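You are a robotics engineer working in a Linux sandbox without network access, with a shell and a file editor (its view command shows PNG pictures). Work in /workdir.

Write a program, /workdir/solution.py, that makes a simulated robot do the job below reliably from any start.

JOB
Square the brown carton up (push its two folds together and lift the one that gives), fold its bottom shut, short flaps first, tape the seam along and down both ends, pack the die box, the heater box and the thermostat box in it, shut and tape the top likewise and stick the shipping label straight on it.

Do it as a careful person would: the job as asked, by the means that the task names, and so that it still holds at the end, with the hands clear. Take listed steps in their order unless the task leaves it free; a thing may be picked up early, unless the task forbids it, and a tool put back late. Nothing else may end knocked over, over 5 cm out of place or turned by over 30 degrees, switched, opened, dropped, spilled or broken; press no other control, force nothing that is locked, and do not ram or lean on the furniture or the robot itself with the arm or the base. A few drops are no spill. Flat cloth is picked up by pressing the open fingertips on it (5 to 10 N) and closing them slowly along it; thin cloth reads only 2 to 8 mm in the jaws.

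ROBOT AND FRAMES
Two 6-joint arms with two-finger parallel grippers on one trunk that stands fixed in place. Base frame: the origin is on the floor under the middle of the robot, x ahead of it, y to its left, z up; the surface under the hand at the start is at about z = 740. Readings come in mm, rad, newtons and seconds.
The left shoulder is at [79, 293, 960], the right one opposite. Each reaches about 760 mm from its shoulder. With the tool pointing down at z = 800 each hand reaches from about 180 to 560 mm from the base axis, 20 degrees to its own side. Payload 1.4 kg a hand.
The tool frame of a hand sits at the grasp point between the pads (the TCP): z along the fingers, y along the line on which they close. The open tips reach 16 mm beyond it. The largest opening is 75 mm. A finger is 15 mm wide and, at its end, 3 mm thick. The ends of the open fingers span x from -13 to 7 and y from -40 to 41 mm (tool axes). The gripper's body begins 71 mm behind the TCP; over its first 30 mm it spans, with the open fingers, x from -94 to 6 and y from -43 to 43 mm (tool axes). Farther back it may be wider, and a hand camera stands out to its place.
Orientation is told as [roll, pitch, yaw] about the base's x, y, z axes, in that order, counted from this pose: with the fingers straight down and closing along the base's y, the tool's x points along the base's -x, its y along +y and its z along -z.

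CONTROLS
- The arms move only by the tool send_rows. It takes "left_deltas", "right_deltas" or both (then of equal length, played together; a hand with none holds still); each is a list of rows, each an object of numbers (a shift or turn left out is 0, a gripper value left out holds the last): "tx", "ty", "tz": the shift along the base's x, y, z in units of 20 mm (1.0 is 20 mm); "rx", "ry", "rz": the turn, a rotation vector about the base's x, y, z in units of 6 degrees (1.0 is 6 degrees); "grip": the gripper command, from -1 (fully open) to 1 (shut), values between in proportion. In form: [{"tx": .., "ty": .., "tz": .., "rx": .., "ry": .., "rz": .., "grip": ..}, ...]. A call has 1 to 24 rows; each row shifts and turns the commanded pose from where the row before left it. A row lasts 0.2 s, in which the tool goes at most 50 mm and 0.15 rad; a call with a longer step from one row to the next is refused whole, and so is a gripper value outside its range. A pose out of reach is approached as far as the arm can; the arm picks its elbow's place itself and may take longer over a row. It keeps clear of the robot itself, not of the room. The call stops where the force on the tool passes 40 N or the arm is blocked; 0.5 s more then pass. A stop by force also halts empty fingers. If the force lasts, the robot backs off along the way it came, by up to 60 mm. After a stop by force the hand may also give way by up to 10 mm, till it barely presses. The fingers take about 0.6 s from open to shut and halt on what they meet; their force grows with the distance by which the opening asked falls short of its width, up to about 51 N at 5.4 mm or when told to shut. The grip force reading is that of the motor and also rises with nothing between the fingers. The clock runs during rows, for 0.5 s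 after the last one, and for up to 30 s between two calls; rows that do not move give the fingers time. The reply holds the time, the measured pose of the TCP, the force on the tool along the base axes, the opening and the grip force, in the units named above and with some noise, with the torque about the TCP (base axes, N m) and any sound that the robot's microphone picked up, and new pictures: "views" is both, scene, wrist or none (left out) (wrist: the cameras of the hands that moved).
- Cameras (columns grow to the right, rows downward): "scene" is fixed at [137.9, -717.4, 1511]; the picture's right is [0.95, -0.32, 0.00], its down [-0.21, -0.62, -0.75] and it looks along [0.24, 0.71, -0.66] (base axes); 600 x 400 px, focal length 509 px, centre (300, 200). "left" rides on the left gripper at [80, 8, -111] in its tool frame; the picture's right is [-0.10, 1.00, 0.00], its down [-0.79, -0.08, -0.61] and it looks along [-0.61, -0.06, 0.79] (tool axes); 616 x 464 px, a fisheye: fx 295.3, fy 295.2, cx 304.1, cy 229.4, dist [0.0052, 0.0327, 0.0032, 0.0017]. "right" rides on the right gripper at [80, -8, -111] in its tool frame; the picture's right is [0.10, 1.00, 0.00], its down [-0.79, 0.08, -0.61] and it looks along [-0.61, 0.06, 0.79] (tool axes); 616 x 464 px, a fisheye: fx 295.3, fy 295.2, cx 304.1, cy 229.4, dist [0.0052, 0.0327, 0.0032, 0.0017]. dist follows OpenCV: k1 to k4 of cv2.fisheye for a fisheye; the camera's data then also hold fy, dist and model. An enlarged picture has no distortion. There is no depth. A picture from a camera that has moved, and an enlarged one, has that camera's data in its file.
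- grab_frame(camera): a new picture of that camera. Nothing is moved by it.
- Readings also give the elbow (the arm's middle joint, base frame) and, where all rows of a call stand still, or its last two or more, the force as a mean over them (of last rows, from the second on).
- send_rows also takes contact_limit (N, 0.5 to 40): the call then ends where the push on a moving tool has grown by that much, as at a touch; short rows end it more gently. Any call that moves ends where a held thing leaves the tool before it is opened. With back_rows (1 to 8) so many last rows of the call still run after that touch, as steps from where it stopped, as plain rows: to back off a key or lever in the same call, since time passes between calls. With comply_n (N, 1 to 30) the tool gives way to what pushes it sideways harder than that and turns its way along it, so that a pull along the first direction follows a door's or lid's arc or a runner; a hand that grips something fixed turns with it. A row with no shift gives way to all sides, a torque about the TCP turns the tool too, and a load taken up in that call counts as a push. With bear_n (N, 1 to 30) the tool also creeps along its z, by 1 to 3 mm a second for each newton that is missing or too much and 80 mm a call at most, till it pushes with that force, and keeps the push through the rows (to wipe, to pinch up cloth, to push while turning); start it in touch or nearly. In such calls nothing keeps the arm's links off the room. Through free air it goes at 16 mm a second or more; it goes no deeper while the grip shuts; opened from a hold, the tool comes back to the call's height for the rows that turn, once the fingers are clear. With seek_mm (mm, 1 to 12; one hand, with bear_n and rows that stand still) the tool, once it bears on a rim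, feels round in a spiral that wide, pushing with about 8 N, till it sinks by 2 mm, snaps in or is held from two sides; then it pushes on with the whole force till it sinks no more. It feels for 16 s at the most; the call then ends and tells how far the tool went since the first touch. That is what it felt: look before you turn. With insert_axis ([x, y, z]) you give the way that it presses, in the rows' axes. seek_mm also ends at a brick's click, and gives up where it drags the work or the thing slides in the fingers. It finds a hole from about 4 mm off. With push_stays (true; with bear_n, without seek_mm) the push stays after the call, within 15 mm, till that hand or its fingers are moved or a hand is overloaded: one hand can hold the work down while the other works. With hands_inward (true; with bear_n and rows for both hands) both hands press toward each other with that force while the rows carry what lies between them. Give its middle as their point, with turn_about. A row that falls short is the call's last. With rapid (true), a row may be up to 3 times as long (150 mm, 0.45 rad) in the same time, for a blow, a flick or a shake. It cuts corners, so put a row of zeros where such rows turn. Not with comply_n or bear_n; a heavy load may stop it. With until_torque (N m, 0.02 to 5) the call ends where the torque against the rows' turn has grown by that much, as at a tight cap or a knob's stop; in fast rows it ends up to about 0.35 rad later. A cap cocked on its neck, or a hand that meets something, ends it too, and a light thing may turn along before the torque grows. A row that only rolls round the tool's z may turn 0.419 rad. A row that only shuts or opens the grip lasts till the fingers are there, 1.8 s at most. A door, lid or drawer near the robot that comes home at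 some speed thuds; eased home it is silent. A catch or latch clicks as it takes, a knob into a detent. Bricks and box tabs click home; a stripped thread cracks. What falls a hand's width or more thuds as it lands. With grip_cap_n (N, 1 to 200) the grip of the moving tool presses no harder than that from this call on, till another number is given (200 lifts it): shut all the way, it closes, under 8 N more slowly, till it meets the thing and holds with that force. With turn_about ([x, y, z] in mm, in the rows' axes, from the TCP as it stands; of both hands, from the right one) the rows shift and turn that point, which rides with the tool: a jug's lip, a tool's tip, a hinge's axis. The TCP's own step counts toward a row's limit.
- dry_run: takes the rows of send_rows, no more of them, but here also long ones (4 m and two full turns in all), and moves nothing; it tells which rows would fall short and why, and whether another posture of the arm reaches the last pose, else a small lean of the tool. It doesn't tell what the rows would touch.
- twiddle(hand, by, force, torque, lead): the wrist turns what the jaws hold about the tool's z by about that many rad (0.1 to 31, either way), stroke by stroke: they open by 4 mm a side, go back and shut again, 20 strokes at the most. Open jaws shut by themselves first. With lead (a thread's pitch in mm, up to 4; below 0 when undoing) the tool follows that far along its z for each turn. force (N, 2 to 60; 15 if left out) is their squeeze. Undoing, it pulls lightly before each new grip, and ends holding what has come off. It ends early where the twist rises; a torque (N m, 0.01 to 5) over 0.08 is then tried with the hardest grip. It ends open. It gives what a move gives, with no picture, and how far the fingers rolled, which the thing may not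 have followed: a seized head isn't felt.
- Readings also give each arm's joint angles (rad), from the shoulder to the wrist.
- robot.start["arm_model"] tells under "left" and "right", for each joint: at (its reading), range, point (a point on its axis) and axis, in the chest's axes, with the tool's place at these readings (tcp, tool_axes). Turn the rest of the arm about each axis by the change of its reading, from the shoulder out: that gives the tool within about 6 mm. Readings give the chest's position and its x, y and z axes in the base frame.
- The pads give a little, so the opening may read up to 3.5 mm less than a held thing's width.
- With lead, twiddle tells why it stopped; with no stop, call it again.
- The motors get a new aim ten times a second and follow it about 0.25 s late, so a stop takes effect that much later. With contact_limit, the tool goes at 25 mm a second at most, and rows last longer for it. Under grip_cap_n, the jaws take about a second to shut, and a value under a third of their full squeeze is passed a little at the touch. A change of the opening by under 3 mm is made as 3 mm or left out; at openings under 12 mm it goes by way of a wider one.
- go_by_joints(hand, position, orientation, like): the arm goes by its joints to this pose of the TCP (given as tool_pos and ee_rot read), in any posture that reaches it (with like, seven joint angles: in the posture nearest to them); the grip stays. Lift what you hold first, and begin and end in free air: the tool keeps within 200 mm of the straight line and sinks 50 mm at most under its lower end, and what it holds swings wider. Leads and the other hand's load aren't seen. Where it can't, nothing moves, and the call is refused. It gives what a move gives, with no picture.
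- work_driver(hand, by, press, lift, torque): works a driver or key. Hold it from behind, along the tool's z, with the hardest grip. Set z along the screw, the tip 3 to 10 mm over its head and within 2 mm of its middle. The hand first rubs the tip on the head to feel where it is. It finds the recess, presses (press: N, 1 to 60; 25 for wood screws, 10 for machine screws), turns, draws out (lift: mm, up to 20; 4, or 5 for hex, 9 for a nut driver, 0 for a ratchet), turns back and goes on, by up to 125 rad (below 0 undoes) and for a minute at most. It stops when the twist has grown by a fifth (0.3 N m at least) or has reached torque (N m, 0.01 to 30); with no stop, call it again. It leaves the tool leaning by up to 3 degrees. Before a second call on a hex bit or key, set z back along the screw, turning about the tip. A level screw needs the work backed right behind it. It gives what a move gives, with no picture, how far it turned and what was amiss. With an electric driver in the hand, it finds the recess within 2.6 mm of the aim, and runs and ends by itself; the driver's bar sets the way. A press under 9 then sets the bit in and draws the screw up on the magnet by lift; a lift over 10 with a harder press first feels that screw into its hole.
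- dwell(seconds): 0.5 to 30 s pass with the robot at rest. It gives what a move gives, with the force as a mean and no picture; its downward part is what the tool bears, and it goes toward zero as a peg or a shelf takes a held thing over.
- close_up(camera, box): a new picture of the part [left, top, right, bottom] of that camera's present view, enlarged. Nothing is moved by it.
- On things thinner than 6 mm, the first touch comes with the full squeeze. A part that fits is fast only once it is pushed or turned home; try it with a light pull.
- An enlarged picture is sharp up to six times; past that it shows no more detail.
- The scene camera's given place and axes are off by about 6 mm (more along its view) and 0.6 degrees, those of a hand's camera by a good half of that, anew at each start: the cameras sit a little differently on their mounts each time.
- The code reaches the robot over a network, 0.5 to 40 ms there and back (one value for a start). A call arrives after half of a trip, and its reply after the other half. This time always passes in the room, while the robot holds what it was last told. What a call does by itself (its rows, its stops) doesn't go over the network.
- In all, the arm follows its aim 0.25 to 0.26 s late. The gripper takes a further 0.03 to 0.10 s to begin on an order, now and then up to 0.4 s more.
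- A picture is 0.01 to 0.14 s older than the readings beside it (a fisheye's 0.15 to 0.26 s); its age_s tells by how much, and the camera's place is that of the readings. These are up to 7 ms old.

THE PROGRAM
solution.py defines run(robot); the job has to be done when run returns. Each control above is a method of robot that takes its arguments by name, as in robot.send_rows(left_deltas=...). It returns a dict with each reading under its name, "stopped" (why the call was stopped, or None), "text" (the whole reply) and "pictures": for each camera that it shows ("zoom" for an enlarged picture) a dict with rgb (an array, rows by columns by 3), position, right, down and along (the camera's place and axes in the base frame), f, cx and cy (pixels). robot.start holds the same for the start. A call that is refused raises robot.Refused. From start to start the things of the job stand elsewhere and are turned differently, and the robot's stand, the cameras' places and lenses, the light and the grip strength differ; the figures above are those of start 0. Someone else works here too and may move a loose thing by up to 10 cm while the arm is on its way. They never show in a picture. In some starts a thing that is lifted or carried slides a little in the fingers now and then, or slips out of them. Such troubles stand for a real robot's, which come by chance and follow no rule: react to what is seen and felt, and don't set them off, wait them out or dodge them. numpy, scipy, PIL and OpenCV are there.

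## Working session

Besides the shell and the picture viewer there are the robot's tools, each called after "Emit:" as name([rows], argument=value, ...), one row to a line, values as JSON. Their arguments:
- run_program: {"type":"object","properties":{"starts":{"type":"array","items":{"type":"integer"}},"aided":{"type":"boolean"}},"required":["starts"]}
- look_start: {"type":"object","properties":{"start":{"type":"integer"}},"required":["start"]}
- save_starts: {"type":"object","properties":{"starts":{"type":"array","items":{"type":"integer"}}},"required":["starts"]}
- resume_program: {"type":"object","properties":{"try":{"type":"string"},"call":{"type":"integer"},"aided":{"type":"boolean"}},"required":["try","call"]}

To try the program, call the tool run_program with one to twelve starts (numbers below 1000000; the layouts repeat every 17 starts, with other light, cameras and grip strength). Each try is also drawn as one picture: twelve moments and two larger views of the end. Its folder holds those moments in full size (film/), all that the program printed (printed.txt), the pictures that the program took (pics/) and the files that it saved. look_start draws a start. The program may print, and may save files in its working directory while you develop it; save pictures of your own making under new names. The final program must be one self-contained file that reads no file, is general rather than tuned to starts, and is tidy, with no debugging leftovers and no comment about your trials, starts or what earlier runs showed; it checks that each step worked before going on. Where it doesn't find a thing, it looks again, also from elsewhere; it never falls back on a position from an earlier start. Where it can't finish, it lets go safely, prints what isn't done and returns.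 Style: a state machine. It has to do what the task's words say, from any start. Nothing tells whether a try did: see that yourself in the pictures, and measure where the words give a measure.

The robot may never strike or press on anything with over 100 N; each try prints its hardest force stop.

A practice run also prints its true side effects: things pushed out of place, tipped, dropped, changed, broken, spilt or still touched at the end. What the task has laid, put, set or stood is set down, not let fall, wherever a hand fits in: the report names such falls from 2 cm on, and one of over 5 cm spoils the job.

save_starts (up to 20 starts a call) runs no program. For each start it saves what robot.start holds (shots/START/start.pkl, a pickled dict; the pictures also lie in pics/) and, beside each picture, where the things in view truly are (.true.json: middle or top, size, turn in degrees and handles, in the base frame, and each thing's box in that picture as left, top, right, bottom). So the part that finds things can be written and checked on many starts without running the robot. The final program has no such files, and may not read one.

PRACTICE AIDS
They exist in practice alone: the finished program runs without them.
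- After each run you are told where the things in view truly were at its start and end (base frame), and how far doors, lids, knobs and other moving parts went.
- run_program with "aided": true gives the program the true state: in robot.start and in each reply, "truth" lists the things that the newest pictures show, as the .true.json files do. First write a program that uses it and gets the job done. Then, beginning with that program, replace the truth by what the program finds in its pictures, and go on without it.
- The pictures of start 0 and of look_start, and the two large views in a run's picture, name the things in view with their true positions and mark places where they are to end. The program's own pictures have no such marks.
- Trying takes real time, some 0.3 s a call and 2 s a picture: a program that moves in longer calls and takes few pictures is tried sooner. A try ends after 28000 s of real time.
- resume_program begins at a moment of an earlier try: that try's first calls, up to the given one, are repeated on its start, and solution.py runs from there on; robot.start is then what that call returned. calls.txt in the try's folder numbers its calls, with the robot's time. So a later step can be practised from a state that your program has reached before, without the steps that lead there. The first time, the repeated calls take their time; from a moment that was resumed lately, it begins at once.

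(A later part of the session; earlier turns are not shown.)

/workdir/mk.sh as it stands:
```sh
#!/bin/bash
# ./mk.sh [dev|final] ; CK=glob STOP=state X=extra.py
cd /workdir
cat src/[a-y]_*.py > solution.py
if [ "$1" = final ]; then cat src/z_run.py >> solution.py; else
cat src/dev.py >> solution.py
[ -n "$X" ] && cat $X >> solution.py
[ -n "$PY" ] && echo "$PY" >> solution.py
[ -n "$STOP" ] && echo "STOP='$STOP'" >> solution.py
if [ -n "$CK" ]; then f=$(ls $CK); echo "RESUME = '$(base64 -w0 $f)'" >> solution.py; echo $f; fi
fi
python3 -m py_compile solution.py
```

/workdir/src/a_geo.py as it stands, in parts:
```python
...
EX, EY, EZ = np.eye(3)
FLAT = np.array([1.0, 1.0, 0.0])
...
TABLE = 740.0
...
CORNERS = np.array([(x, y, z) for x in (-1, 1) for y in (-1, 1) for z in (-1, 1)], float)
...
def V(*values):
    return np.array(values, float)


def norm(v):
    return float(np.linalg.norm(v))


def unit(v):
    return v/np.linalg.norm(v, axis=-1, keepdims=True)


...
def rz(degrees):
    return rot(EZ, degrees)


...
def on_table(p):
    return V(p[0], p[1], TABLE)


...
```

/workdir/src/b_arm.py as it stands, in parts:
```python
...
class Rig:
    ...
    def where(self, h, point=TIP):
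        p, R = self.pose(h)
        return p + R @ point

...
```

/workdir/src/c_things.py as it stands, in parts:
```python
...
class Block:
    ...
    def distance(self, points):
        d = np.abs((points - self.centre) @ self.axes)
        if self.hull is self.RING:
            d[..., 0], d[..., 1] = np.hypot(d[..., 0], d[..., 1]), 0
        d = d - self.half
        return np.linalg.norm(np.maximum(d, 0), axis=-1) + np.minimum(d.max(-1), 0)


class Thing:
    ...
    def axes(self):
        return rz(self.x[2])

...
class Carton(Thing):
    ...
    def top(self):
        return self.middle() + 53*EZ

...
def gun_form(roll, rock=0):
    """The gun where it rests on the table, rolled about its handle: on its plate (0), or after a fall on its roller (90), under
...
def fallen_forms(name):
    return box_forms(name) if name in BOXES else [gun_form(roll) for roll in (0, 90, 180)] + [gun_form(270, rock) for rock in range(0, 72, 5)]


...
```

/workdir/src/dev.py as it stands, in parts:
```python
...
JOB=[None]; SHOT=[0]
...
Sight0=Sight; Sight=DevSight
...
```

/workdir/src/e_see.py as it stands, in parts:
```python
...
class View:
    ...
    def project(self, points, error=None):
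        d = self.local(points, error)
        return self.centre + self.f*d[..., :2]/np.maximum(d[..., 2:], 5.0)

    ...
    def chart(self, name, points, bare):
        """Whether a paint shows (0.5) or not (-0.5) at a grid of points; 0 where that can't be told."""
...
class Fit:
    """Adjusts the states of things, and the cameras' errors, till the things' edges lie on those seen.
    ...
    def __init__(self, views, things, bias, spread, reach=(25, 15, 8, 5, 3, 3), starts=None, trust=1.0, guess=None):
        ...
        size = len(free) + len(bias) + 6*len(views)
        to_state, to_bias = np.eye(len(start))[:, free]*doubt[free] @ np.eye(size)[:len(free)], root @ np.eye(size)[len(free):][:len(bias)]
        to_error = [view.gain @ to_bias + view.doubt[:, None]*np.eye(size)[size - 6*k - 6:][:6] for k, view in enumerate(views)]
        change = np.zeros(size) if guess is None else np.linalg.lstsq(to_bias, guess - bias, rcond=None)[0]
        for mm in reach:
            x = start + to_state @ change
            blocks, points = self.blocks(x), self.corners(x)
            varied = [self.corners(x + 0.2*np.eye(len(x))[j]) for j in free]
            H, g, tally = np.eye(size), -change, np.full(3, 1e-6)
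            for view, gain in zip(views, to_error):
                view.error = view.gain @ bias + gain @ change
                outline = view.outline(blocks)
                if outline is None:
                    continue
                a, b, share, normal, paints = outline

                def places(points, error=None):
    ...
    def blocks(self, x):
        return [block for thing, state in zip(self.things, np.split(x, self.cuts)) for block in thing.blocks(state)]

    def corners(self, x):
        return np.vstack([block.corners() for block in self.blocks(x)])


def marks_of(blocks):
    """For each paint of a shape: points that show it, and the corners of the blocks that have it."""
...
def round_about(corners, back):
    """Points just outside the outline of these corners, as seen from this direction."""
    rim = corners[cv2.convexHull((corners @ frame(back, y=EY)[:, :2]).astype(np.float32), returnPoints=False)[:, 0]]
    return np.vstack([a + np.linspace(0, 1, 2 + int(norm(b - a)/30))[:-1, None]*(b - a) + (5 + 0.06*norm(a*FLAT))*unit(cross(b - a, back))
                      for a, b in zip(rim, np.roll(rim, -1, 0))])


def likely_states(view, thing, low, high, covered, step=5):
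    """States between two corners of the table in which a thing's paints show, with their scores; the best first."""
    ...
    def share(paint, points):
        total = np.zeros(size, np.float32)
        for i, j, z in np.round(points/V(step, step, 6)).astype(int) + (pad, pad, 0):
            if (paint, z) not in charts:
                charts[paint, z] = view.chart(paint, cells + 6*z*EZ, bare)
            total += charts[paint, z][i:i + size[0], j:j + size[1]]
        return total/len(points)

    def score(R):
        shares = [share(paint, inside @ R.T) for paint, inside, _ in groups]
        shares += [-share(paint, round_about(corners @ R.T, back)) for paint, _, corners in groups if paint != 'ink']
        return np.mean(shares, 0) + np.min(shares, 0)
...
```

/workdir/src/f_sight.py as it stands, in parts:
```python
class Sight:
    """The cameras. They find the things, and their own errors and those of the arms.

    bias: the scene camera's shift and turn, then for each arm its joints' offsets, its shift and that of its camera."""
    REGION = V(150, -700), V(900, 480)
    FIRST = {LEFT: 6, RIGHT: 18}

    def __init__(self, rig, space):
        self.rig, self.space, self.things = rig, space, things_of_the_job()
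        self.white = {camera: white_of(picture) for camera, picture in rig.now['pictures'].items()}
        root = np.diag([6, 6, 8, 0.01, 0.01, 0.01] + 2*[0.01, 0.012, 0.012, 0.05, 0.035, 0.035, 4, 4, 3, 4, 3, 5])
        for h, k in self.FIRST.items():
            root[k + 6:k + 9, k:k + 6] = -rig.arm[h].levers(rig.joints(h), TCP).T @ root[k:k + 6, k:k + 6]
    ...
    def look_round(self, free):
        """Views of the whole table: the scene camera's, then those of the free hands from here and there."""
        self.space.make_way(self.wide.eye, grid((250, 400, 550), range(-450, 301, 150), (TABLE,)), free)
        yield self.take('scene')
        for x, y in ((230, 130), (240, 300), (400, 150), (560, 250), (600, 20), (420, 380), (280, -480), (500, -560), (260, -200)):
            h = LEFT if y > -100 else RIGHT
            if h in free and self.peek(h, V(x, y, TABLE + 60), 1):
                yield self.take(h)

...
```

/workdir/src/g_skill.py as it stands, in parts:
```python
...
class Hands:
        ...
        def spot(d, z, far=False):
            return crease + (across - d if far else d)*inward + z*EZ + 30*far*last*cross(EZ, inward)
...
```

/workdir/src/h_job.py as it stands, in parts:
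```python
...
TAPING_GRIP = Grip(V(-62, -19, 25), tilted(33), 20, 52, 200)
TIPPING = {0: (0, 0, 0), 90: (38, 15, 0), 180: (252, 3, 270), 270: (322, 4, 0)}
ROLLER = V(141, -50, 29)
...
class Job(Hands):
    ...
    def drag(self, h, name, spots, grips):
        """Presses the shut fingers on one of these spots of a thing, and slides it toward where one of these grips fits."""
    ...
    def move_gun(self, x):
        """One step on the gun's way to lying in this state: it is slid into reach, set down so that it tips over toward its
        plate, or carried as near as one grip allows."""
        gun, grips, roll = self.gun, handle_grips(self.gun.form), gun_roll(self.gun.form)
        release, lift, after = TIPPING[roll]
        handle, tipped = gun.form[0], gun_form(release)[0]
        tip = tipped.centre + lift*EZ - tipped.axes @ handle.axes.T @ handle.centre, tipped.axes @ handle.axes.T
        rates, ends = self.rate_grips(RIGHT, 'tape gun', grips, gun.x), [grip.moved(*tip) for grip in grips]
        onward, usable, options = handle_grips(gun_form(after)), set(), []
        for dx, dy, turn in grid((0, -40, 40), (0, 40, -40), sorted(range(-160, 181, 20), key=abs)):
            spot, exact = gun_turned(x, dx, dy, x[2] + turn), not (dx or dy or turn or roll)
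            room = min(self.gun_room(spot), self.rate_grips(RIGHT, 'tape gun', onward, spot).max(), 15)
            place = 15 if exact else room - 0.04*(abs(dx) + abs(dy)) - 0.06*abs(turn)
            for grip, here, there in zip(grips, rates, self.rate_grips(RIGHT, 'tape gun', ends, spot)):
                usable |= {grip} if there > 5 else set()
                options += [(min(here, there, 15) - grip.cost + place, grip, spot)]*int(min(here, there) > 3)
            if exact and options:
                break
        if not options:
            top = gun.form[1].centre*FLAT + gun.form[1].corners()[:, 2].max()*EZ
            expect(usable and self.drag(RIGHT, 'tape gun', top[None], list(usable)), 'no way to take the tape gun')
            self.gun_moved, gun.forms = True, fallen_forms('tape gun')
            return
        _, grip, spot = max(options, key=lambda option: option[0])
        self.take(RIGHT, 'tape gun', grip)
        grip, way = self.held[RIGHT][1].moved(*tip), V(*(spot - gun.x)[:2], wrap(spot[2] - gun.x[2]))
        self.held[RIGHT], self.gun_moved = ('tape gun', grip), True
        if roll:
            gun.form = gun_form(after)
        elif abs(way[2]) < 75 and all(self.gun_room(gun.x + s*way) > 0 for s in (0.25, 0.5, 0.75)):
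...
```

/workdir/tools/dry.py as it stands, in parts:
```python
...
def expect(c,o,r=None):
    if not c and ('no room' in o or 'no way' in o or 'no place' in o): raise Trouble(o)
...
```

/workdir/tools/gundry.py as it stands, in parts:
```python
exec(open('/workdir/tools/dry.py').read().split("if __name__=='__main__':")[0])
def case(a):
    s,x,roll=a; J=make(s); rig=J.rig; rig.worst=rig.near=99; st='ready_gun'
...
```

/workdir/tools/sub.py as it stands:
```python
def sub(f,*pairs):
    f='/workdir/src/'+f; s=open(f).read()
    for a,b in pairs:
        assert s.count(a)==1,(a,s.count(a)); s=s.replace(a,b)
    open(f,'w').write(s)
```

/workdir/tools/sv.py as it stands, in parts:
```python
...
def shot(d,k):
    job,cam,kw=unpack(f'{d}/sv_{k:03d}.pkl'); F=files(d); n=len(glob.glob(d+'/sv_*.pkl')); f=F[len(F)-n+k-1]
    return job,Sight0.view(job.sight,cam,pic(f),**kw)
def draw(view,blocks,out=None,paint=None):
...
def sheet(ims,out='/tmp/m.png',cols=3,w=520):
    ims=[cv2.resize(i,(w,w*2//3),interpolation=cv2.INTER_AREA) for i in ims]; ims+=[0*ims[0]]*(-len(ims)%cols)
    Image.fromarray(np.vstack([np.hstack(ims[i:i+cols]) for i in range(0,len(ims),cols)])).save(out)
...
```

View /tmp/m.png

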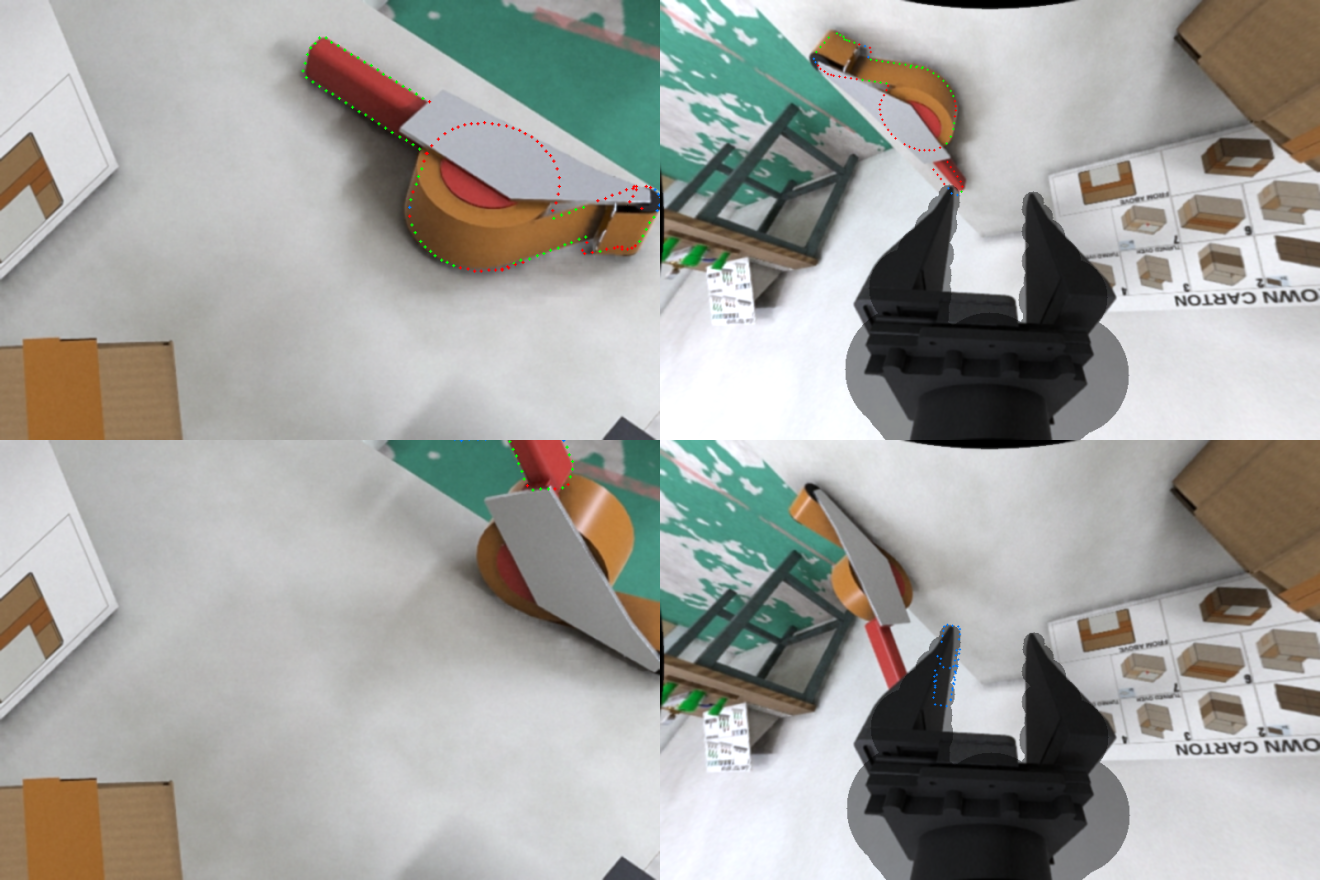

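```bash
cd /workdir && sed -n 60,150p src/e_see.py; cat > /tmp/q.py <<'E'
exec(open('/workdir/tools/sv.py').read())
ims=[]
for k in (78,79):
  for rock in (70,):
    job,view=shot('runs/110_start17',k); S=job.sight; thing=S.things['tape gun']
    thing.form=gun_form(270,rock); thing.x=V(396,-668,190)
    print(np.round([b.corners()[:,2].min()-740 for b in thing.blocks()]))
    ims.append(draw(view,thing.blocks()))
    fit=Fit([view],[thing],S.bias,S.spread,(25,14,8,5,3,3)); print(fit.states,fit.match,fit.sight)
    ims.append(draw(view,thing.blocks(fit.states[0])))
sheet(ims,cols=2,w=600)
E
python /tmp/q.py
```

```text
                image = np.minimum(1, self.paint('orange') + self.paint('red'))
            elif name == 'dark':
                image = ramp(self.grey, 0.62, 0.42)*ramp(np.abs(self.chroma).sum(2), 0.4, 0.3)
            elif name == 'white':
                image = ramp(self.grey, 0.6, 0.95)
            elif name == 'pale':
                image = np.log(cv2.morphologyEx(self.grey, cv2.MORPH_CLOSE, disc(4)) + 0.05)/0.1
            else:
                colourless = cv2.erode((np.abs(cv2.blur(self.chroma, (5, 5))).sum(2) < 0.22).astype(np.float32), disc(3))
                image = ramp(self.paint('pale') - np.log(self.grey + 0.05)/0.1, 0.8, 2.5)*colourless
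            self.maps[name] = image.astype(np.float32)
        return self.maps[name]

    def visible(self, name):
        return self.shown*self.whole if name in (*self.CHROMA, 'warm') else self.whole

    def local(self, points, error=None):
        error = self.error if error is None else error
        return ((points - self.pivot - error[:3]) @ exp_rot(error[3:]) + self.pivot - self.eye) @ self.axes.T

    def project(self, points, error=None):
        d = self.local(points, error)
        return self.centre + self.f*d[..., :2]/np.maximum(d[..., 2:], 5.0)

    def hide(self, centres, radii):
        """Leaves out what lies behind these balls."""
        for (u, v), d, radius in zip(self.project(centres), self.local(centres), radii):
            if d[2] > 1.3*radius and max(abs(u), abs(v)) < 3000:
                cv2.circle(self.whole, (round(u), round(v)), round(self.f*radius*norm(d)/d[2]**2), 0, -1)

    def bare(self, blocks):
        """Marks the pixels that these blocks don't cover."""
        image = np.ones_like(self.whole)
        for block in blocks:
            if self.local(block.corners())[:, 2].min() > 15:
                fill(image, self.project(block.corners()), 0)
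        return image

    def chart(self, name, points, bare):
        """Whether a paint shows (0.5) or not (-0.5) at a grid of points; 0 where that can't be told."""
        uv = self.project(points)
        image = sample(self.paint(name), uv)
        if name == 'pale':
            image = ramp(image - cv2.GaussianBlur(image, (0, 0), 2.5), -0.3, 0.4)
        elif name == 'ink':
            image = ramp(cv2.GaussianBlur(image, (0, 0), 1.1), 0, 0.25)
        return np.minimum(image - 0.5, 0.5*sample(bare, uv))*sample(self.visible(name), uv)

    def outline(self, blocks):
        """Points on the edges that should show: corners between which each lies, the share of the way, its paint."""
        corners = [block.corners() for block in blocks]
        first = np.cumsum([0] + [len(c) for c in corners])
        uv, depth = self.project(np.vstack(corners)), self.local(np.vstack(corners))[:, 2]
        names = [block.paint != 'ink' and depth[first[k]:first[k + 1]].min() > 15 and block.paint for k, block in enumerate(blocks)]
        codes = np.zeros(self.grey.shape, np.float32)
        for k in np.argsort([-norm(c.max(0)*EZ + c.mean(0)*FLAT - self.eye) for c in corners]):
            if names[k]:
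                fill(codes, uv[first[k]:first[k + 1]], names.index(names[k]) + 1)
        found = []
        for k, name in enumerate(names):
            if not name or name == 'bare':
                continue
            hull = first[k] + cv2.convexHull(uv[first[k]:first[k + 1]].astype(np.float32), returnPoints=False)[:, 0]
            for a, b in zip(hull, np.roll(hull, -1)):
                n = min(60, round(norm(uv[b] - uv[a])/7))
                found += [(a, b, (i + 0.5)/n, names.index(name)) for i in range(n)]
        if not found:
            return None
        a, b, share, paint = map(np.array, zip(*found))
        way = unit(uv[b] - uv[a])
        at, normal = uv[a] + share[:, None]*(uv[b] - uv[a]), way[:, ::-1]*V(1, -1)
        inner, outer = sample(codes, at[:, None] + V(-1.5, 3)[:, None]*normal[:, None]).T
        keep = (np.abs(inner - paint - 1) < 0.3) & (np.abs(outer - paint - 1) > 0.7) | (inner + outer == 0)
        return (a[keep], b[keep], share[keep], normal[keep], np.array(names, object)[paint[keep]]) if keep.any() else None

    def edges(self, at, normal, paints, reach):
        """How far along its normal each edge is seen, how clearly, and whether its place is in sight.

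        An edge against something dark may be that of the robot; it counts only where it lies just right."""
        steps = np.arange(-reach - 3, reach + 4)
        grid = at[:, None] + steps[:, None]*normal[:, None]
        step, sight = np.zeros((2, len(at), 2*reach + 1))
        for name in set(paints):
            rows = paints == name
            profile, shown = sample(self.paint(name), grid[rows]), sample(self.visible(name), grid[rows])
            windows = np.lib.stride_tricks.sliding_window_view
            change = windows(profile, 7, 1) @ V(0.25, 0.35, 0.4, 0, -0.4, -0.35, -0.25)
            right = (change > 0.35) & (np.abs(steps[3:-3]) < 2) & (sample(self.whole, at[rows, None]) > 0.9)
            sight[rows] = np.maximum(windows(shown, 7, 1).min(2), right.any(1, keepdims=True)*(np.abs(steps[3:-3]) < 3))
            step[rows] = (np.tanh(change) if name == 'pale' else change)*(sight[rows] > 0.9)
        best = np.argmax(step*(1 - 0.5*(steps[3:-3]/reach)**2), 1).clip(1, 2*reach - 1)
[110.   1.   5.  -1.   5.   9.]
[array([ 394.3, -670.7,  188.9])] 0.9218750041015624 0.5228758201119227
[110.   1.   5.  -1.   5.   9.]
[array([ 392.5, -666.9,  187.9])] 0.9756097594437835 0.8631578961772853
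```

View /tmp/m.png

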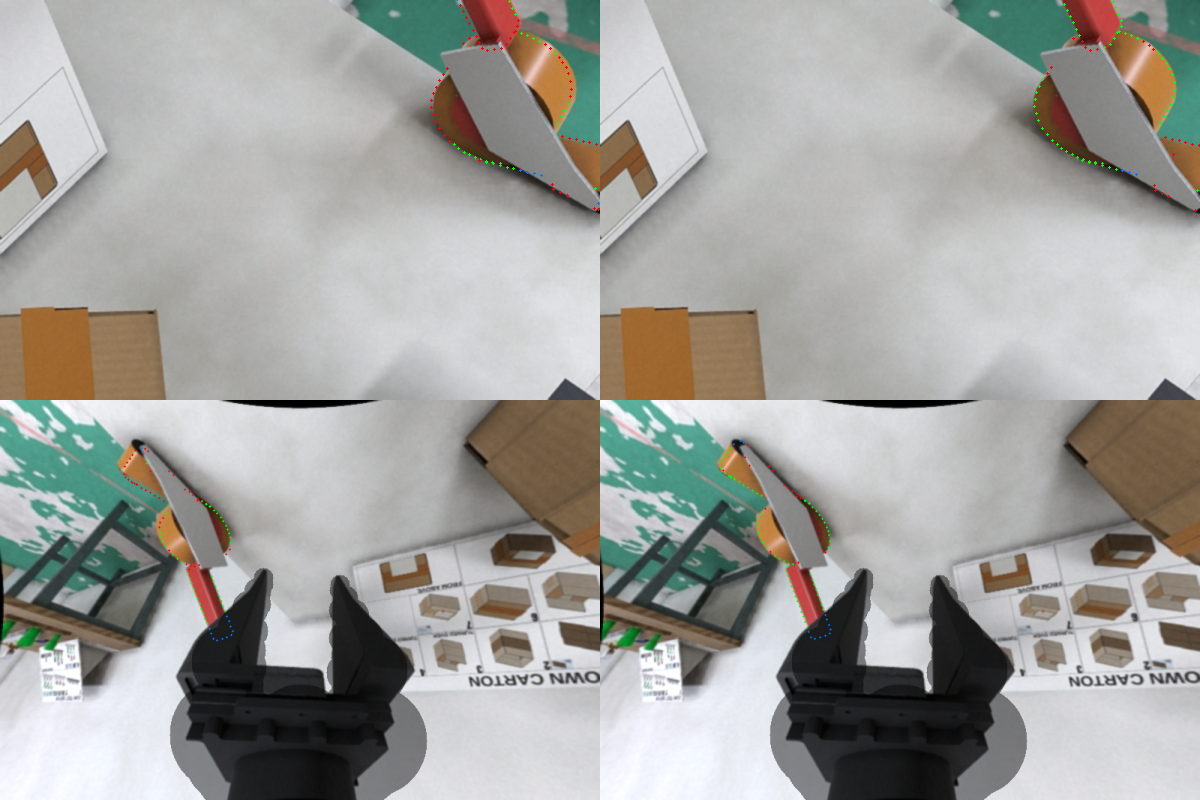

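```bash
cd /workdir && cat > /tmp/q.py <<'E'
exec(open('/workdir/tools/sv.py').read())
ims=[]
for k in (78,79):
    job,view=shot('runs/110_start17',k); S=job.sight; thing=S.things['tape gun']
    thing.form=gun_form(270,70); thing.x=V(394,-669,188)
    G=marks_of(thing.blocks(V(0,0,0))); R=rz(188); o=V(394,-669,0)
    bare=view.bare(S.space.blocks(['tape gun']))
    im=draw(view,None)
    low,high=V(436,-477)-150,V(436,-477)+150
    aim = view.eye + view.axes[2]*(view.eye[2] - TABLE)/max(0.3, -view.axes[2, 2])
    back = unit(view.eye - on_table(np.clip(aim[:2], low + 150, high - 150)))
    for paint,inside,corners in G:
        P=o+inside@R.T; Q=o+round_about(corners@R.T,back)
        print(k,paint,len(P),view.chart(paint,P[None],bare).mean(),-view.chart(paint,Q[None],bare).mean())
        for p in view.project(P): cv2.circle(im,tuple(map(round,p)),1,(0,255,0),-1)
        for p in view.project(Q): cv2.circle(im,tuple(map(round,p)),1,(0,0,255),-1)
    ims+= [im,draw(view,None,paint='red')]
    for lo,hi in ((low,high),(low-110,high+110),S.REGION): print([(s.round(),round(c,2)) for s,c in likely_states(view,thing,lo,hi,S.space.blocks(['tape gun']))[:2]])
sheet(ims,cols=2,w=600)
E
python /tmp/q.py; sed -n 1,60p src/e_see.py
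```

```text
78 red 24 0.20833333 0.17857143
78 warm 90 -0.22767588 0.29622677
[(array([ 585., -630.,  308.]), 0.0), (array([ 580., -630.,  272.]), -0.02)]
[(array([ 375., -655.,  284.]), 0.17), (array([ 390., -710.,  284.]), 0.11)]
[(array([ 375., -655.,  284.]), 0.17), (array([ 555., -215.,  320.]), 0.1)]
79 red 24 0.29357764 0.35714287
79 warm 90 -0.2017921 0.36124176
[(array([ 520., -630.,  320.]), 0.12), (array([ 585., -470.,  350.]), 0.06)]
[(array([ 490., -740.,  236.]), 0.15), (array([ 475., -740.,  188.]), 0.14)]
[(array([ 445., -700.,  296.]), 0.21), (array([ 410., -685.,  296.]), 0.13)]
# ---------------------------------------------------------------- seeing

def ramp(value, low, high):
    return np.clip((value - low)/(high - low), 0, 1)


def disc(radius):
    return cv2.getStructuringElement(cv2.MORPH_ELLIPSE, (2*max(1, round(radius)) + 1,)*2)


def sample(image, uv):
    uv = (uv - 0.5).astype(np.float32)
    return cv2.remap(image, uv[..., 0], uv[..., 1], cv2.INTER_LINEAR, borderMode=cv2.BORDER_CONSTANT)


def fill(image, uv, value):
    cv2.fillConvexPoly(image, cv2.convexHull(np.round(np.clip(uv - 0.5, -3e3, 3e3)*8).astype(np.int32)), value, shift=3)


def white_of(picture):
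    """The colour of the pale room in a wide picture."""
    rgb = cv2.blur(picture['rgb'], (5, 5))[::4, ::4].reshape(-1, 3).astype(float)
    rgb = rgb[(rgb.sum(1) > 250) & (rgb.max(1) < 250) & (np.ptp(rgb, axis=1) < 0.25*rgb.max(1))]
    return np.median(rgb/rgb.mean(1, keepdims=True), 0)*np.median(rgb.mean(1))


class View:
    """A picture without distortion. Its camera truly sits off its given place by error: a shift, and a turn about pivot."""
    CHROMA = {'card': (0.19, 0.21, 0.3, 0.7), 'orange': (0.41, 0.35, 0.58, 0.8), 'red': (0.62, 0.02, 0.3, 0.7),
              'hub': (0.62, 0.02, 0.3, 0.7), 'green': (-0.72, 0.47, 0.25, 0.65)}

    def __init__(self, picture, white, unknowns):
        self.eye = self.pivot = V(*picture['position'])
        self.error, self.doubt, self.gain = np.zeros(6), np.zeros(6), np.zeros((6, unknowns))
        self.axes = np.array([picture['right'], picture['down'], picture['along']], float)
        self.f, self.centre = picture['f'], V(picture['cx'], picture['cy'])
        rgb = picture['rgb']
        if picture.get('model') == 'fisheye':
            lens = np.array([[picture['f'], 0, picture['cx'] - 0.5], [0, picture['fy'], picture['cy'] - 0.5], [0, 0, 1]])
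            self.f, self.centre = 260.0, V(400, 260)
            plain = np.array([[self.f, 0, 399.5], [0, self.f, 259.5], [0, 0, 1]])
            maps = cv2.fisheye.initUndistortRectifyMap(lens, V(*picture['dist']), np.eye(3), plain, (800, 520), cv2.CV_32FC1)
            rgb = cv2.remap(rgb, *maps, cv2.INTER_LINEAR)
        self.rgb = cv2.GaussianBlur(rgb.astype(np.float32), (0, 0), 0.8)/white.astype(np.float32)
        self.grey, self.maps = self.rgb.mean(2), {}
        top = self.rgb.max(2) + 0.03
        self.chroma = np.dstack([self.rgb[..., 0] - self.rgb[..., 1], self.rgb[..., 1] - self.rgb[..., 2]])/top[..., None]
        robot = (self.grey < 0.5) & (np.abs(cv2.blur(self.chroma, (5, 5))).sum(2) < 0.25) | (top < 0.2)
        self.shown = 1 - cv2.dilate(cv2.morphologyEx(robot.astype(np.float32), cv2.MORPH_OPEN, disc(4)), disc(2))
        self.whole = cv2.erode((self.grey > 0.005).astype(np.float32), disc(3))

    def paint(self, name):
        """How much each pixel looks like this paint, from 0 to 1; pale is the brightness with the print taken out."""
        if name not in self.maps:
            if name in self.CHROMA:
                a, b, low, high = self.CHROMA[name]
                share, off = self.chroma @ V(a, b)/(a*a + b*b), np.abs(self.chroma @ V(-b, a))/(a*a + b*b)
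                image = ramp(share, low, high)*ramp(off/np.maximum(share, 0.5), 0.45, 0.25)
            elif name == 'warm':
                image = np.minimum(1, self.paint('orange') + self.paint('red'))
```

View /tmp/m.png

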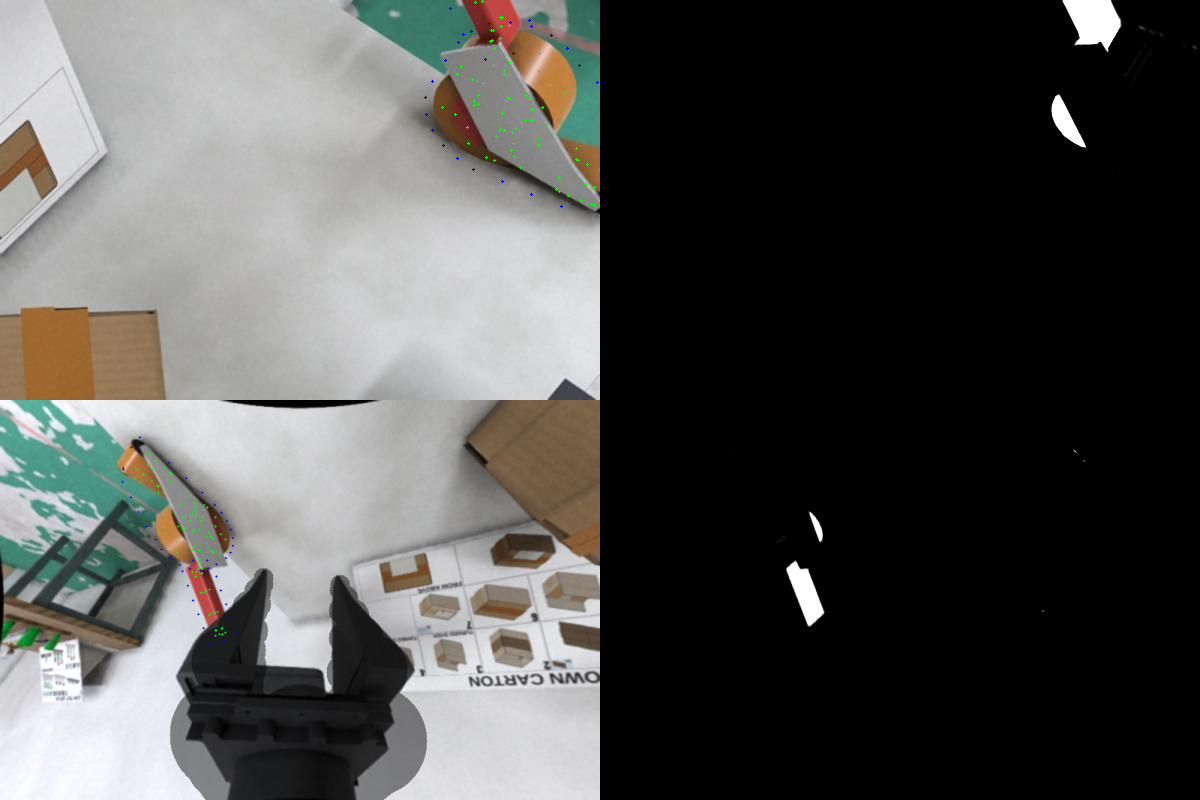

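```bash
cd /workdir && cat > /tmp/e.py <<'E'
exec(open('tools/sub.py').read())
sub('e_see.py',
("""        for k in np.argsort([-norm(c.max(0)*EZ + c.mean(0)*FLAT - self.eye) for c in corners]):
""","""        for k in np.argsort([1e3*(block.centre - self.eye) @ block.axes[:, 2] if block.paint == 'bare' else
                             -norm(c.max(0)*EZ + c.mean(0)*FLAT - self.eye) for block, c in zip(blocks, corners)]):
"""),
("np.eye(size), -change, np.full(3, 1e-6)","np.eye(size), -change, V(0, 1e-6, 1e-3)"),
("""        return total/len(points)

    def score(R):
        shares = [share(paint, inside @ R.T) for paint, inside, _ in groups]
""","""        return total/max(1, len(points))

    def unhidden(points, way):
        for plate in (block for block in thing.blocks(x) if block.paint == 'bare'):
            far = (plate.centre - points) @ plate.axes[:, 2]/(way @ plate.axes[:, 2] + 1e-9)
            points = points[plate.distance(points + np.maximum(far, 0)[:, None]*way) > 0]
        return points

    def score(R):
        shares = [share(paint, unhidden(inside, back @ R) @ R.T) for paint, inside, _ in groups]
"""))
sub('f_sight.py',("V(150, -700), V(900, 480)","V(150, -730), V(900, 480)"))
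E
python /tmp/e.py; cat > tools/gunsee.py <<'E'
exec(open('/workdir/tools/sv.py').read())
import sys,time
from multiprocessing import Pool
cv2.setNumThreads(1)
def one(a):
    r,k=a; job,view=shot('runs/'+r,k); S=job.sight; thing=S.things['tape gun']; x0=thing.x.copy(); res=[]; t=time.time()
    F=fallen_forms('tape gun')
    for i,form in enumerate(F):
        thing.form,thing.x=form,x0
        view.error=view.gain@S.bias
        for state,score in likely_states(view,thing,x0[:2]-220,x0[:2]+220,S.space.blocks(['tape gun'])):
          if score>0.25:
            fit=Fit([view],[thing],S.bias,S.spread,(14,8,5,3,3),[state])
            if fit.sight>0.5: res.append((fit.match+0.4*score+0.2*fit.sight,i,score,fit.match,fit.sight,fit.states[0]))
    res.sort(key=lambda r:-r[0])
    return f'{r}#{k} {time.time()-t:.0f}s '+' | '.join(f'f{r[1]} sc{r[2]:.2f} m{r[3]:.2f} s{r[4]:.2f} {r[5].round()}' for r in res[:3])
A=[(a.split(':')[0],int(k)) for a in sys.argv[1:] for k in a.split(':')[1].split(',')]
for o in Pool(2).imap(one,A): print(o)
E
grep -B1 -A0 "LOCATE tape gun" runs/110_start30/log.txt runs/110_start34/log.txt | cut -c1-110 | sed 's/runs.//; s/log.txt//; s/C\[.*//' | grep -v "^--" | paste - - | cut -c1-140; python tools/gunsee.py 110_start17:68,70,71,73,74,76,78,79,81,89,91
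```

```text
110_start30/-[15] pic#10 scene 	110_start30/:   LOCATE tape gun x=[ 535. -482.   18.] err=[ 0.3 -3.1  0.7]
110_start30/-[37] pic#12 scene 	110_start30/:   LOCATE tape gun x=[ 493. -489.   40.] err=?
110_start30/-[218] pic#51 scene 	110_start30/:   LOCATE tape gun x=[ 493. -489.   40.] err=?
110_start30/-[295] pic#64 scene 	110_start30/:   LOCATE tape gun x=[ 491. -491.   40.] err=?
110_start30/-[341] pic#69 scene 	110_start30/:   LOCATE tape gun x=[ 478. -573.   86.] err=[ 1.6 -5.8 -0.1]
110_start30/-[362] pic#71 scene 	110_start30/:   LOCATE tape gun x=[ 490. -421. -113.] err=[ 1.5 -3.9  0.8]
110_start30/-[364] pic#72 scene 	110_start30/:   LOCATE tape gun x=[ 490. -423. -113.] err=[ 0.5 -6.2  0.5]
110_start30/-[386] pic#74 scene 	110_start30/:   LOCATE tape gun x=[ 507. -434. -106.] err=[ 1.1 -4.2  0.4]
110_start30/-[405] pic#76 scene 	110_start30/:   LOCATE tape gun x=[ 491. -490.   39.] err=?
110_start30/-[681] pic#145 scene 	110_start30/:   LOCATE tape gun x=[ 491. -490.   39.] err=?
110_start30/-[778] pic#161 scene 	110_start30/:   LOCATE tape gun x=[ 496. -491.   39.] err=?
110_start30/-[889] pic#179 scene 	110_start30/:   LOCATE tape gun x=[ 491. -495.   39.] err=?
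110_start30/-[909] pic#181 scene 	110_start30/:   LOCATE tape gun x=[ 541. -482.   18.] err=?
110_start34/-[16] pic#10 scene 	110_start34/:   LOCATE tape gun x=[ 413. -442.   30.] err=[-1.3 -1.3  0.2]
110_start34/-[35] pic#12 scene 	110_start34/:   LOCATE tape gun x=[ 426. -514.   38.] err=[-1.5 -1.2 -0.7]
110_start34/-[286] pic#63 scene 	110_start34/:   LOCATE tape gun x=[ 426. -514.   38.] err=?
110_start34/-[384] pic#82 scene 	110_start34/:   LOCATE tape gun x=[ 431. -515.   38.] err=?
110_start34/-[695] pic#157 scene 	110_start34/:   LOCATE tape gun x=[ 428. -514.   40.] err=[-2.3 -1.3 -0.7]
110_start34/-[778] pic#170 scene 	110_start34/:   LOCATE tape gun x=[ 427. -516.   40.] err=?
110_start34/-[795] pic#172 scene 	110_start34/:   LOCATE tape gun x=[ 467. -498.   52.] err=[-1.8 -1.5 -0.7]
110_start34/-[815] pic#174 scene 	110_start34/:   LOCATE tape gun x=[ 426. -516.   38.] err=[-2.  -1.4 -0.5]
110_start34/-[820] pic#177 scene 	110_start34/:   LOCATE tape gun x=[ 426. -516.   38.] err=[-1.9 -1.5 -0.5]
110_start34/-[930] pic#195 scene 	110_start34/:   LOCATE tape gun x=[ 431. -513.   38.] err=[-2.3 -0.8 -0.1]
110_start34/-[948] pic#197 scene 	110_start34/:   LOCATE tape gun x=[ 418. -445.   30.] err=[-1.8 -0.7  0.2]
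110_start17#68 7s f3 sc0.34 m0.79 s0.77 [ 559. -454.   93.] | f4 sc0.30 m0.64 s0.77 [ 559. -447.   90.] | f17 sc0.30 m0.57 s0.60 [ 539. -428.   13.]
110_start17#70 7s f2 sc0.35 m0.78 s0.78 [ 461. -408.   59.] | f17 sc0.25 m0.11 s1.00 [ 368. -393.  267.]
110_start17#71 7s f2 sc0.47 m0.81 s0.95 [ 460. -408.   59.] | f17 sc0.25 m0.11 s1.00 [ 368. -393.  267.]
110_start17#73 9s f2 sc0.83 m0.88 s0.94 [ 394. -598.  181.] | f12 sc0.36 m0.49 s0.93 [ 393. -554.  196.] | f6 sc0.54 m0.41 s0.97 [ 398. -571.  172.]
110_start17#74 6s f2 sc0.83 m0.89 s0.86 [ 396. -602.  177.] | f5 sc0.60 m0.32 s0.94 [ 396. -574.  161.] | f4 sc0.52 m0.32 s0.95 [ 405. -581.  162.]
110_start17#76 8s f2 sc0.67 m1.06 s0.73 [ 398. -607.  182.] | f5 sc0.57 m0.80 s0.70 [ 391. -581.  167.] | f14 sc0.27 m0.82 s0.67 [ 385. -557.  212.]
110_start17#78 6s f17 sc0.41 m0.91 s0.52 [ 394. -671.  189.]
110_start17#79 7s f17 sc0.32 m0.96 s0.86 [ 392. -666.  188.] | f16 sc0.29 m0.85 s0.87 [ 392. -676.  182.]
110_start17#81 6s 
110_start17#89 7s 
110_start17#91 7s 
```

```bash
cd /workdir && grep -n "SNAP" -A4 src/dev.py | head -40; ls runs/110_start17/ck_03*; cat > /tmp/q.py <<'E'
exec(open('/workdir/tools/sv.py').read())
for roll in (240,246,252,258,264,270):
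    f=gun_form(roll); h=f[0]
    print(roll,h.centre.round(),np.degrees(np.arcsin(h.axes[2,0])).round(),f[1].centre.round(),[round(b.corners()[:,2].min()) for b in f])
E
python /tmp/q.py
```

```text
46:            snap=SNAP and any(k in o for k in SNAP)
47-            log(o.replace('. ',' ').replace('.]',']').replace('  ',' ').replace('  ',' '))
48:            if snap and sys.exc_info()[0] is None: JOB[0].sight.take(SNAPCAM,JOB[0].carton.place+CORNERS*V(150,150,130)+130*EZ)
49:SNAP=(); SNAPCAM='scene'
50-def true_state(T,name,thing):
51-    if name=='carton':
52-        if 'left wall' in T and 'right wall' in T:
53-            a,b=V(*T['left wall']['centre']),V(*T['right wall']['centre']); return V(*((a+b)/2)[:2],heading(b-a))
runs/110_start17/ck_0340_ready_gun.pkl
runs/110_start17/ck_0354_ready_gun.pkl
runs/110_start17/ck_0376_ready_gun.pkl
240 [-87.   9.  39.] 20.0 [37. -5. 58.] [2, 0, 119, 35, 95, 43]
246 [-87.   8.  38.] 21.0 [37. -4. 58.] [1, 0, 125, 37, 99, 39]
252 [-87.   6.  38.] 21.0 [37. -3. 58.] [2, 0, 128, 37, 101, 36]
258 [-87.   4.  36.] 22.0 [37. -2. 57.] [0, 0, 132, 38, 105, 31]
264 [-87.   2.  34.] 22.0 [37. -1. 55.] [0, 0, 133, 39, 106, 26]
270 [-87.   0.  33.] 22.0 [37.  0. 53.] [0, 1, 134, 39, 106, 22]
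```

```bash
cd /workdir && cat > /tmp/e.py <<'E'
exec(open('tools/sub.py').read())
sub('h_job.py',("TIPPING = {0: (0, 0, 0), 90: (38, 15, 0), 180: (252, 3, 270), 270: (322, 4, 0)}","TIPPING = {0: (0, 0, 0, 0), 90: (38, 0, 15, 0), 180: (266, 12, 2, 270), 270: (322, 0, 4, 0)}"),
("release, lift, after = TIPPING[roll]","release, rock, lift, after = TIPPING[roll]"),("gun_form(release)[0]","gun_form(release, rock)[0]"))
sub('f_sight.py',("range(-450, 301, 150)","range(-600, 301, 150)"))
E
python /tmp/e.py; cat > /tmp/g.py <<'E'
exec(open('/workdir/tools/gundry.py').read().split("if __name__=='__main__':\n    r=")[0])
C=[(0,(461,-409,59),180),(0,(398,-607,182),180),(12,(551,-536,152),180),(4,(453,-518,98),180),(8,(583,-468,20),180),(1,(560,-400,96),180),(13,(478,-573,86),180),(6,(450,-480,40),180)]
for o in Pool(2).imap(case,C): print(o.replace('. ',' ').replace('.]',']').replace('  ',' '))
E
time python /tmp/g.py
```

```text
0 home[ 414 -441  30] place[ 418 -515  39] from (461, -409, 59) 180: [ 437 -516 179]r270 m6 6s; [ 439 -447 -101]r0 m8 5s; [ 418 -515  39]r0 m33 1s;
0 home[ 414 -441  30] place[ 418 -515  39] from (398, -607, 182) 180: [ 437 -516 179]r270 m6 6s; [ 439 -447 -101]r0 m8 6s; [ 418 -515  39]r0 m33 1s;
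12 home[ 414 -416  10] place[ 429 -503  45] from (551, -536, 152) 180: DRAG [ 501 -511 152]r180 m15 6s; [ 446 -471 165]r270 m7 6s; [ 484 -458 185]r0 m17 6s; [ 429 -503  45]r0 m21 0s;
4 home[ 432 -400  32] place[ 439 -475  45] from (453, -518, 98) 180: [ 456 -443 165]r270 m6 6s; [ 496 -443 165]r0 m17 6s; [ 439 -475  45]r0 m7 0s;
8 home[ 438 -494  15] place[ 451 -508  45] from (583, -468, 20) 180: DRAG [ 558 -468  20]r180 m19 5s; TROUBLE no way to take the tape gun
1 home[ 527 -514  7] place[ 480 -530  39] from (560, -400, 96) 180: [ 493 -520 199]r270 m11 5s; DRAG [ 443 -445 199]r270 m25 7s; [ 500 -463 -101]r0 m9 6s; [ 480 -530  39]r0 m22 1s;
13 home[ 457 -468  15] place[ 467 -515  39] from (478, -573, 86) 180: <rleave:327 4> [ 486 -477 179]r270 m4 6s; DRAG [ 461 -402 179]r270 m26 7s; [ 488 -448 -101]r0 m11 6s; [ 467 -515  39]r0 m27 1s;
6 home[ 498 -405  15] place[ 511 -489  45] from (450, -480, 40) 180: [ 528 -498 165]r270 m5 7s; DRAG [ 453 -423 165]r270 m35 6s; [ 525 -420 -95]r0 m9 6s; [ 511 -489  45]r0 m19 1s;
real	1m36.693s
user	2m54.151s
sys	0m1.131s
```

```bash
cd /workdir && sed -n 483,522p src/h_job.py; grep -h -A1 "held thing left" runs/10[5-9]_*/log.txt runs/110_*/log.txt | grep "^\[" | grep -v TEXT | cut -c1-130
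```

```text
    def fold_long_flap(self):
        self.turn_carton(-45)
        self.carton.x[2] = wrap(self.carton.x[2] + 45, 180) - 45
        self.fold(self.folded, LONG_FOLD, 48, 'crease_short_flaps' if self.tries > 1 and self.folded == 2 else None)
        self.folded += 1
        if self.folded < 4:
            return 'fold_long_flap'
        self.done.add('shut the top' if self.carton.form.lower_shut else 'fold the bottom shut')
        return 'tape_end'

    def tape_end(self):
        """Tapes up the far end and along the seam till past its middle; the left hand holds the flaps down at first."""
        rig, carton = self.rig, self.carton
        yaw = -45 - 180*self.taped
        self.shift_carton(V(*self.bench, yaw))
        self.sight.locate('tape gun')
        expect(self.rate_grips(RIGHT, 'tape gun', [TAPING_GRIP], self.gun.x)[0] > 3 - 2*self.tries, "the tape gun doesn't lie ready")
        self.take(RIGHT, 'tape gun', TAPING_GRIP)
        self.gun_moved = True

        def roller(far, up, push=None, aside=0):
            along, grip = -toward(carton.x[2] + 180*self.taped), self.held[RIGHT][1]
            ahead, back = -cosd(15)*EZ - sind(15)*along, sind(15)*EZ - cosd(15)*along
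            return Goal(carton.top + far*along + up*EZ + aside*cross(along, EZ), np.column_stack([ahead, back, cross(ahead, back)]) @ grip.R,
                        push=None if push is None else push[0]*along - push[1]*EZ, point=grip.R.T @ (ROLLER - grip.at))

        def holder(up, push=None):
            along = -toward(carton.x[2] + 180*self.taped)
            return Goal(carton.top + 55*along + up*EZ, frame(-sind(35)*along - cosd(35)*EZ, y=cross(along, EZ)), 70,
                        None if push is None else -push[0]*along - push[1]*EZ)
        self.space.approach(left=holder(75), right=roller(-150, 55))
        self.sight.recheck('carton', LEFT, 'scene', tolerance=25)
        self.check_grip(RIGHT, TAPE, LEFT)
        along, point = -toward(carton.x[2] + 180*self.taped), roller(0, 0).point
        rig.move(left=holder(50), right=roller(-140, -65), settle=2, speed=100)
        for steps in ((30, 1), (18, 4)), ((9, 6), (2, 8)):
            rig.move(left=[holder(up, (0, force)) for up, force in steps], speed=50)
            rig.steer(LEFT, [EZ])
        top = 2 - self.press(LEFT, -EZ, 13)
        expect(abs(top) < 14, "the long flaps don't go down")
[340] t556 put:1571<tape_end:2141 | r [ 539 -422 1057] e[0 0 0] r0 F[-1 0 0] g0
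[337] t565 put:1571<tape_end:2141 | r [ 463 -555 824] e[0 0 0] r0 F[ 0 -1 0] g0
[791] t1228 tape_end:2112 | r [ 467 -506 874] e[0 0 0] r0 F[-1 -1 0] g0
[441] t696 pack:2227 | l [495 94 852] e[0 0 0] r0 F[ 1 0 -1] g31
```

```bash
cd /workdir && cat > /tmp/e.py <<'E'
exec(open('tools/sub.py').read())
sub('h_job.py',("""            top = gun.form[1].centre*FLAT + gun.form[1].corners()[:, 2].max()*EZ
            expect(usable and self.drag(RIGHT, 'tape gun', top[None], list(usable)), 'no way to take the tape gun')
""","""            tail = handle.centre - 50*handle.axes[:, 0] + 11*EZ
            spots = [tail]*int(tail[2] < 33) + [gun.form[1].centre*FLAT + gun.form[1].corners()[:, 2].max()*EZ]
            expect(usable and any(self.drag(RIGHT, 'tape gun', spot[None], list(usable)) for spot in spots), 'no way to take the tape gun')
"""))
E
python /tmp/e.py; cat > /tmp/x.py <<'E'
_take=Sight0.take
def _snap(self,camera,points=None,**how):
    if camera=='gun':
        g=JOB[0].things['tape gun']; p=JOB[0].rig.where(RIGHT)*FLAT+(TABLE+60)*EZ
        v=_take(self,'scene',p+CORNERS*V(170,170,60)); return v
    return _take(self,camera,points,**how)
Sight0.take=_snap
E
CK='runs/110_start17/ck_0340*' STOP=check_tape X=/tmp/x.py PY="MAXT=7; SNAP=('let_go','leave','drag:'); SNAPCAM='gun'" ./mk.sh; sed -n 1,45p src/dev.py | grep -n "class\|def \|Sight0" | head -20
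```

```text
runs/110_start17/ck_0340_ready_gun.pkl
6:def log(*a):
8:def caller(skip=()):
10:class DevRig(Rig):
11:    def __init__(s, robot):
14:    def note(s, r):
17:    def call(s, name, **kw):
28:    def truth(s):
34:    def realign(s):
37:    def move(s, **kw):
```

Emit:
resume_program(try="110_start17", call=340, aided=true)

```text
start 17: the program ran to its end; ended at 702 s after 89 calls; force stops 0; side effects: none; picture: runs/111_start17/film.png
truly, at the start (base frame, mm): brown carton middle [304.0, -127.0, 742.0], turned -30.0 degrees; die box middle [359.0, 264.0, 760.0], turned -163.0 degrees; brown carton inside top [281.0, -166.0, 813.0], turned -30.0 degrees; heater box middle [245.0, 66.0, 758.0], turned -157.0 degrees; thermostat box middle [384.0, 99.0, 759.0], turned -127.0 degrees; shipping label middle [517.0, 127.0, 815.0], turned -104.0 degrees; brown carton left wall middle [278.0, -112.0, 748.0], turned to 2.0 degrees (shut 90.0, open 0.0); brown carton left top flap middle [320.0, -41.0, 748.0], turned to 0.0 degrees (shut 90.0, open 0.0); brown carton front top flap middle [348.0, -53.0, 742.0], turned to 0.0 degrees (shut 90.0, open 0.0); brown carton left bottom flap middle [236.0, -183.0, 748.0], turned to 0.0 degrees (shut 90.0, open 0.0); brown carton front bottom flap middle [260.0, -202.0, 742.0], turned to 0.0 degrees (shut 90.0, open 0.0); brown carton back wall middle [425.0, -198.0, 751.0], turned to 178.0 degrees (shut 90.0, open 0.0); brown carton back top flap middle [468.0, -124.0, 751.0], turned to 0.0 degrees (shut 90.0, open 0.0); brown carton back bottom flap middle [381.0, -272.0, 751.0], turned to 0.0 degrees (shut 90.0, open 0.0); label feeder middle [542.0, 121.0, 777.0], turned -104.0 degrees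; red tape gun middle [414.0, -441.0, 769.0], turned 30.0 degrees
truly, at the end (base frame, mm): brown carton middle [339.0, -177.0, 861.0], turned -45.0 degrees; die box middle [361.0, 278.0, 760.0], turned -180.0 degrees; brown carton inside top [390.0, -127.0, 906.0], turned -45.0 degrees; heater box middle [261.0, 235.0, 758.0], turned 104.0 degrees; thermostat box middle [499.0, 298.0, 759.0], turned -89.0 degrees; shipping label middle [517.0, 127.0, 815.0], turned -104.0 degrees; red tape gun middle [424.0, -515.0, 769.0], turned 39.0 degrees; brown carton right wall middle [463.0, -200.0, 861.0], turned to 88.8 degrees (shut 90.0, open 0.0); brown carton right top flap middle [463.0, -200.0, 779.0], turned to 0.1 degrees (shut 90.0, open 0.0); brown carton front top flap middle [340.0, -176.0, 775.0], turned to 2.0 degrees (shut 90.0, open 0.0); brown carton right bottom flap middle [438.0, -174.0, 908.0], turned to 90.0 degrees (shut 90.0, open 0.0); brown carton front bottom flap middle [365.0, -152.0, 912.0], turned to 90.3 degrees (shut 90.0, open 0.0); brown carton left bottom flap middle [344.0, -81.0, 908.0], turned to 90.0 degrees (shut 90.0, open 0.0); brown carton back bottom flap middle [418.0, -103.0, 912.0], turned to 89.8 degrees (shut 90.0, open 0.0)
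truly, parts that move: brown carton left wall turns from 90 (shut) to 0 (open) degrees: 2 at the start, 2 to 135 on the way, 88.8 at the end; brown carton left top flap turns from 90 (shut) to 0 (open) degrees: 0 at the start, 0 to 1.4 on the way, 1.3 at the end; brown carton front top flap turns from 90 (shut) to 0 (open) degrees: 0 at the start, -0.2 to 2.4 on the way, 2 at the end; brown carton left bottom flap turns from 90 (shut) to 0 (open) degrees: 0 at the start, 0 to 141.6 on the way, 90 at the end; brown carton front bottom flap turns from 90 (shut) to 0 (open) degrees: 0 at the start, 0 to 90.4 on the way, 90.3 at the end; brown carton back wall turns from 90 (shut) to 0 (open) degrees: 178 at the start, 45 to 178 on the way, 91.2 at the end; brown carton back top flap turns from 90 (shut) to 0 (open) degrees: 0 at the start, 0 to 4.6 on the way, 0.1 at the end; brown carton back bottom flap turns from 90 (shut) to 0 (open) degrees: 0 at the start, 0 to 90.3 on the way, 89.8 at the end
Not done: tape the bottom, pack the boxes, shut the top, tape the top, stick the label on straight, put the tape gun back
calls 429 t 702
```

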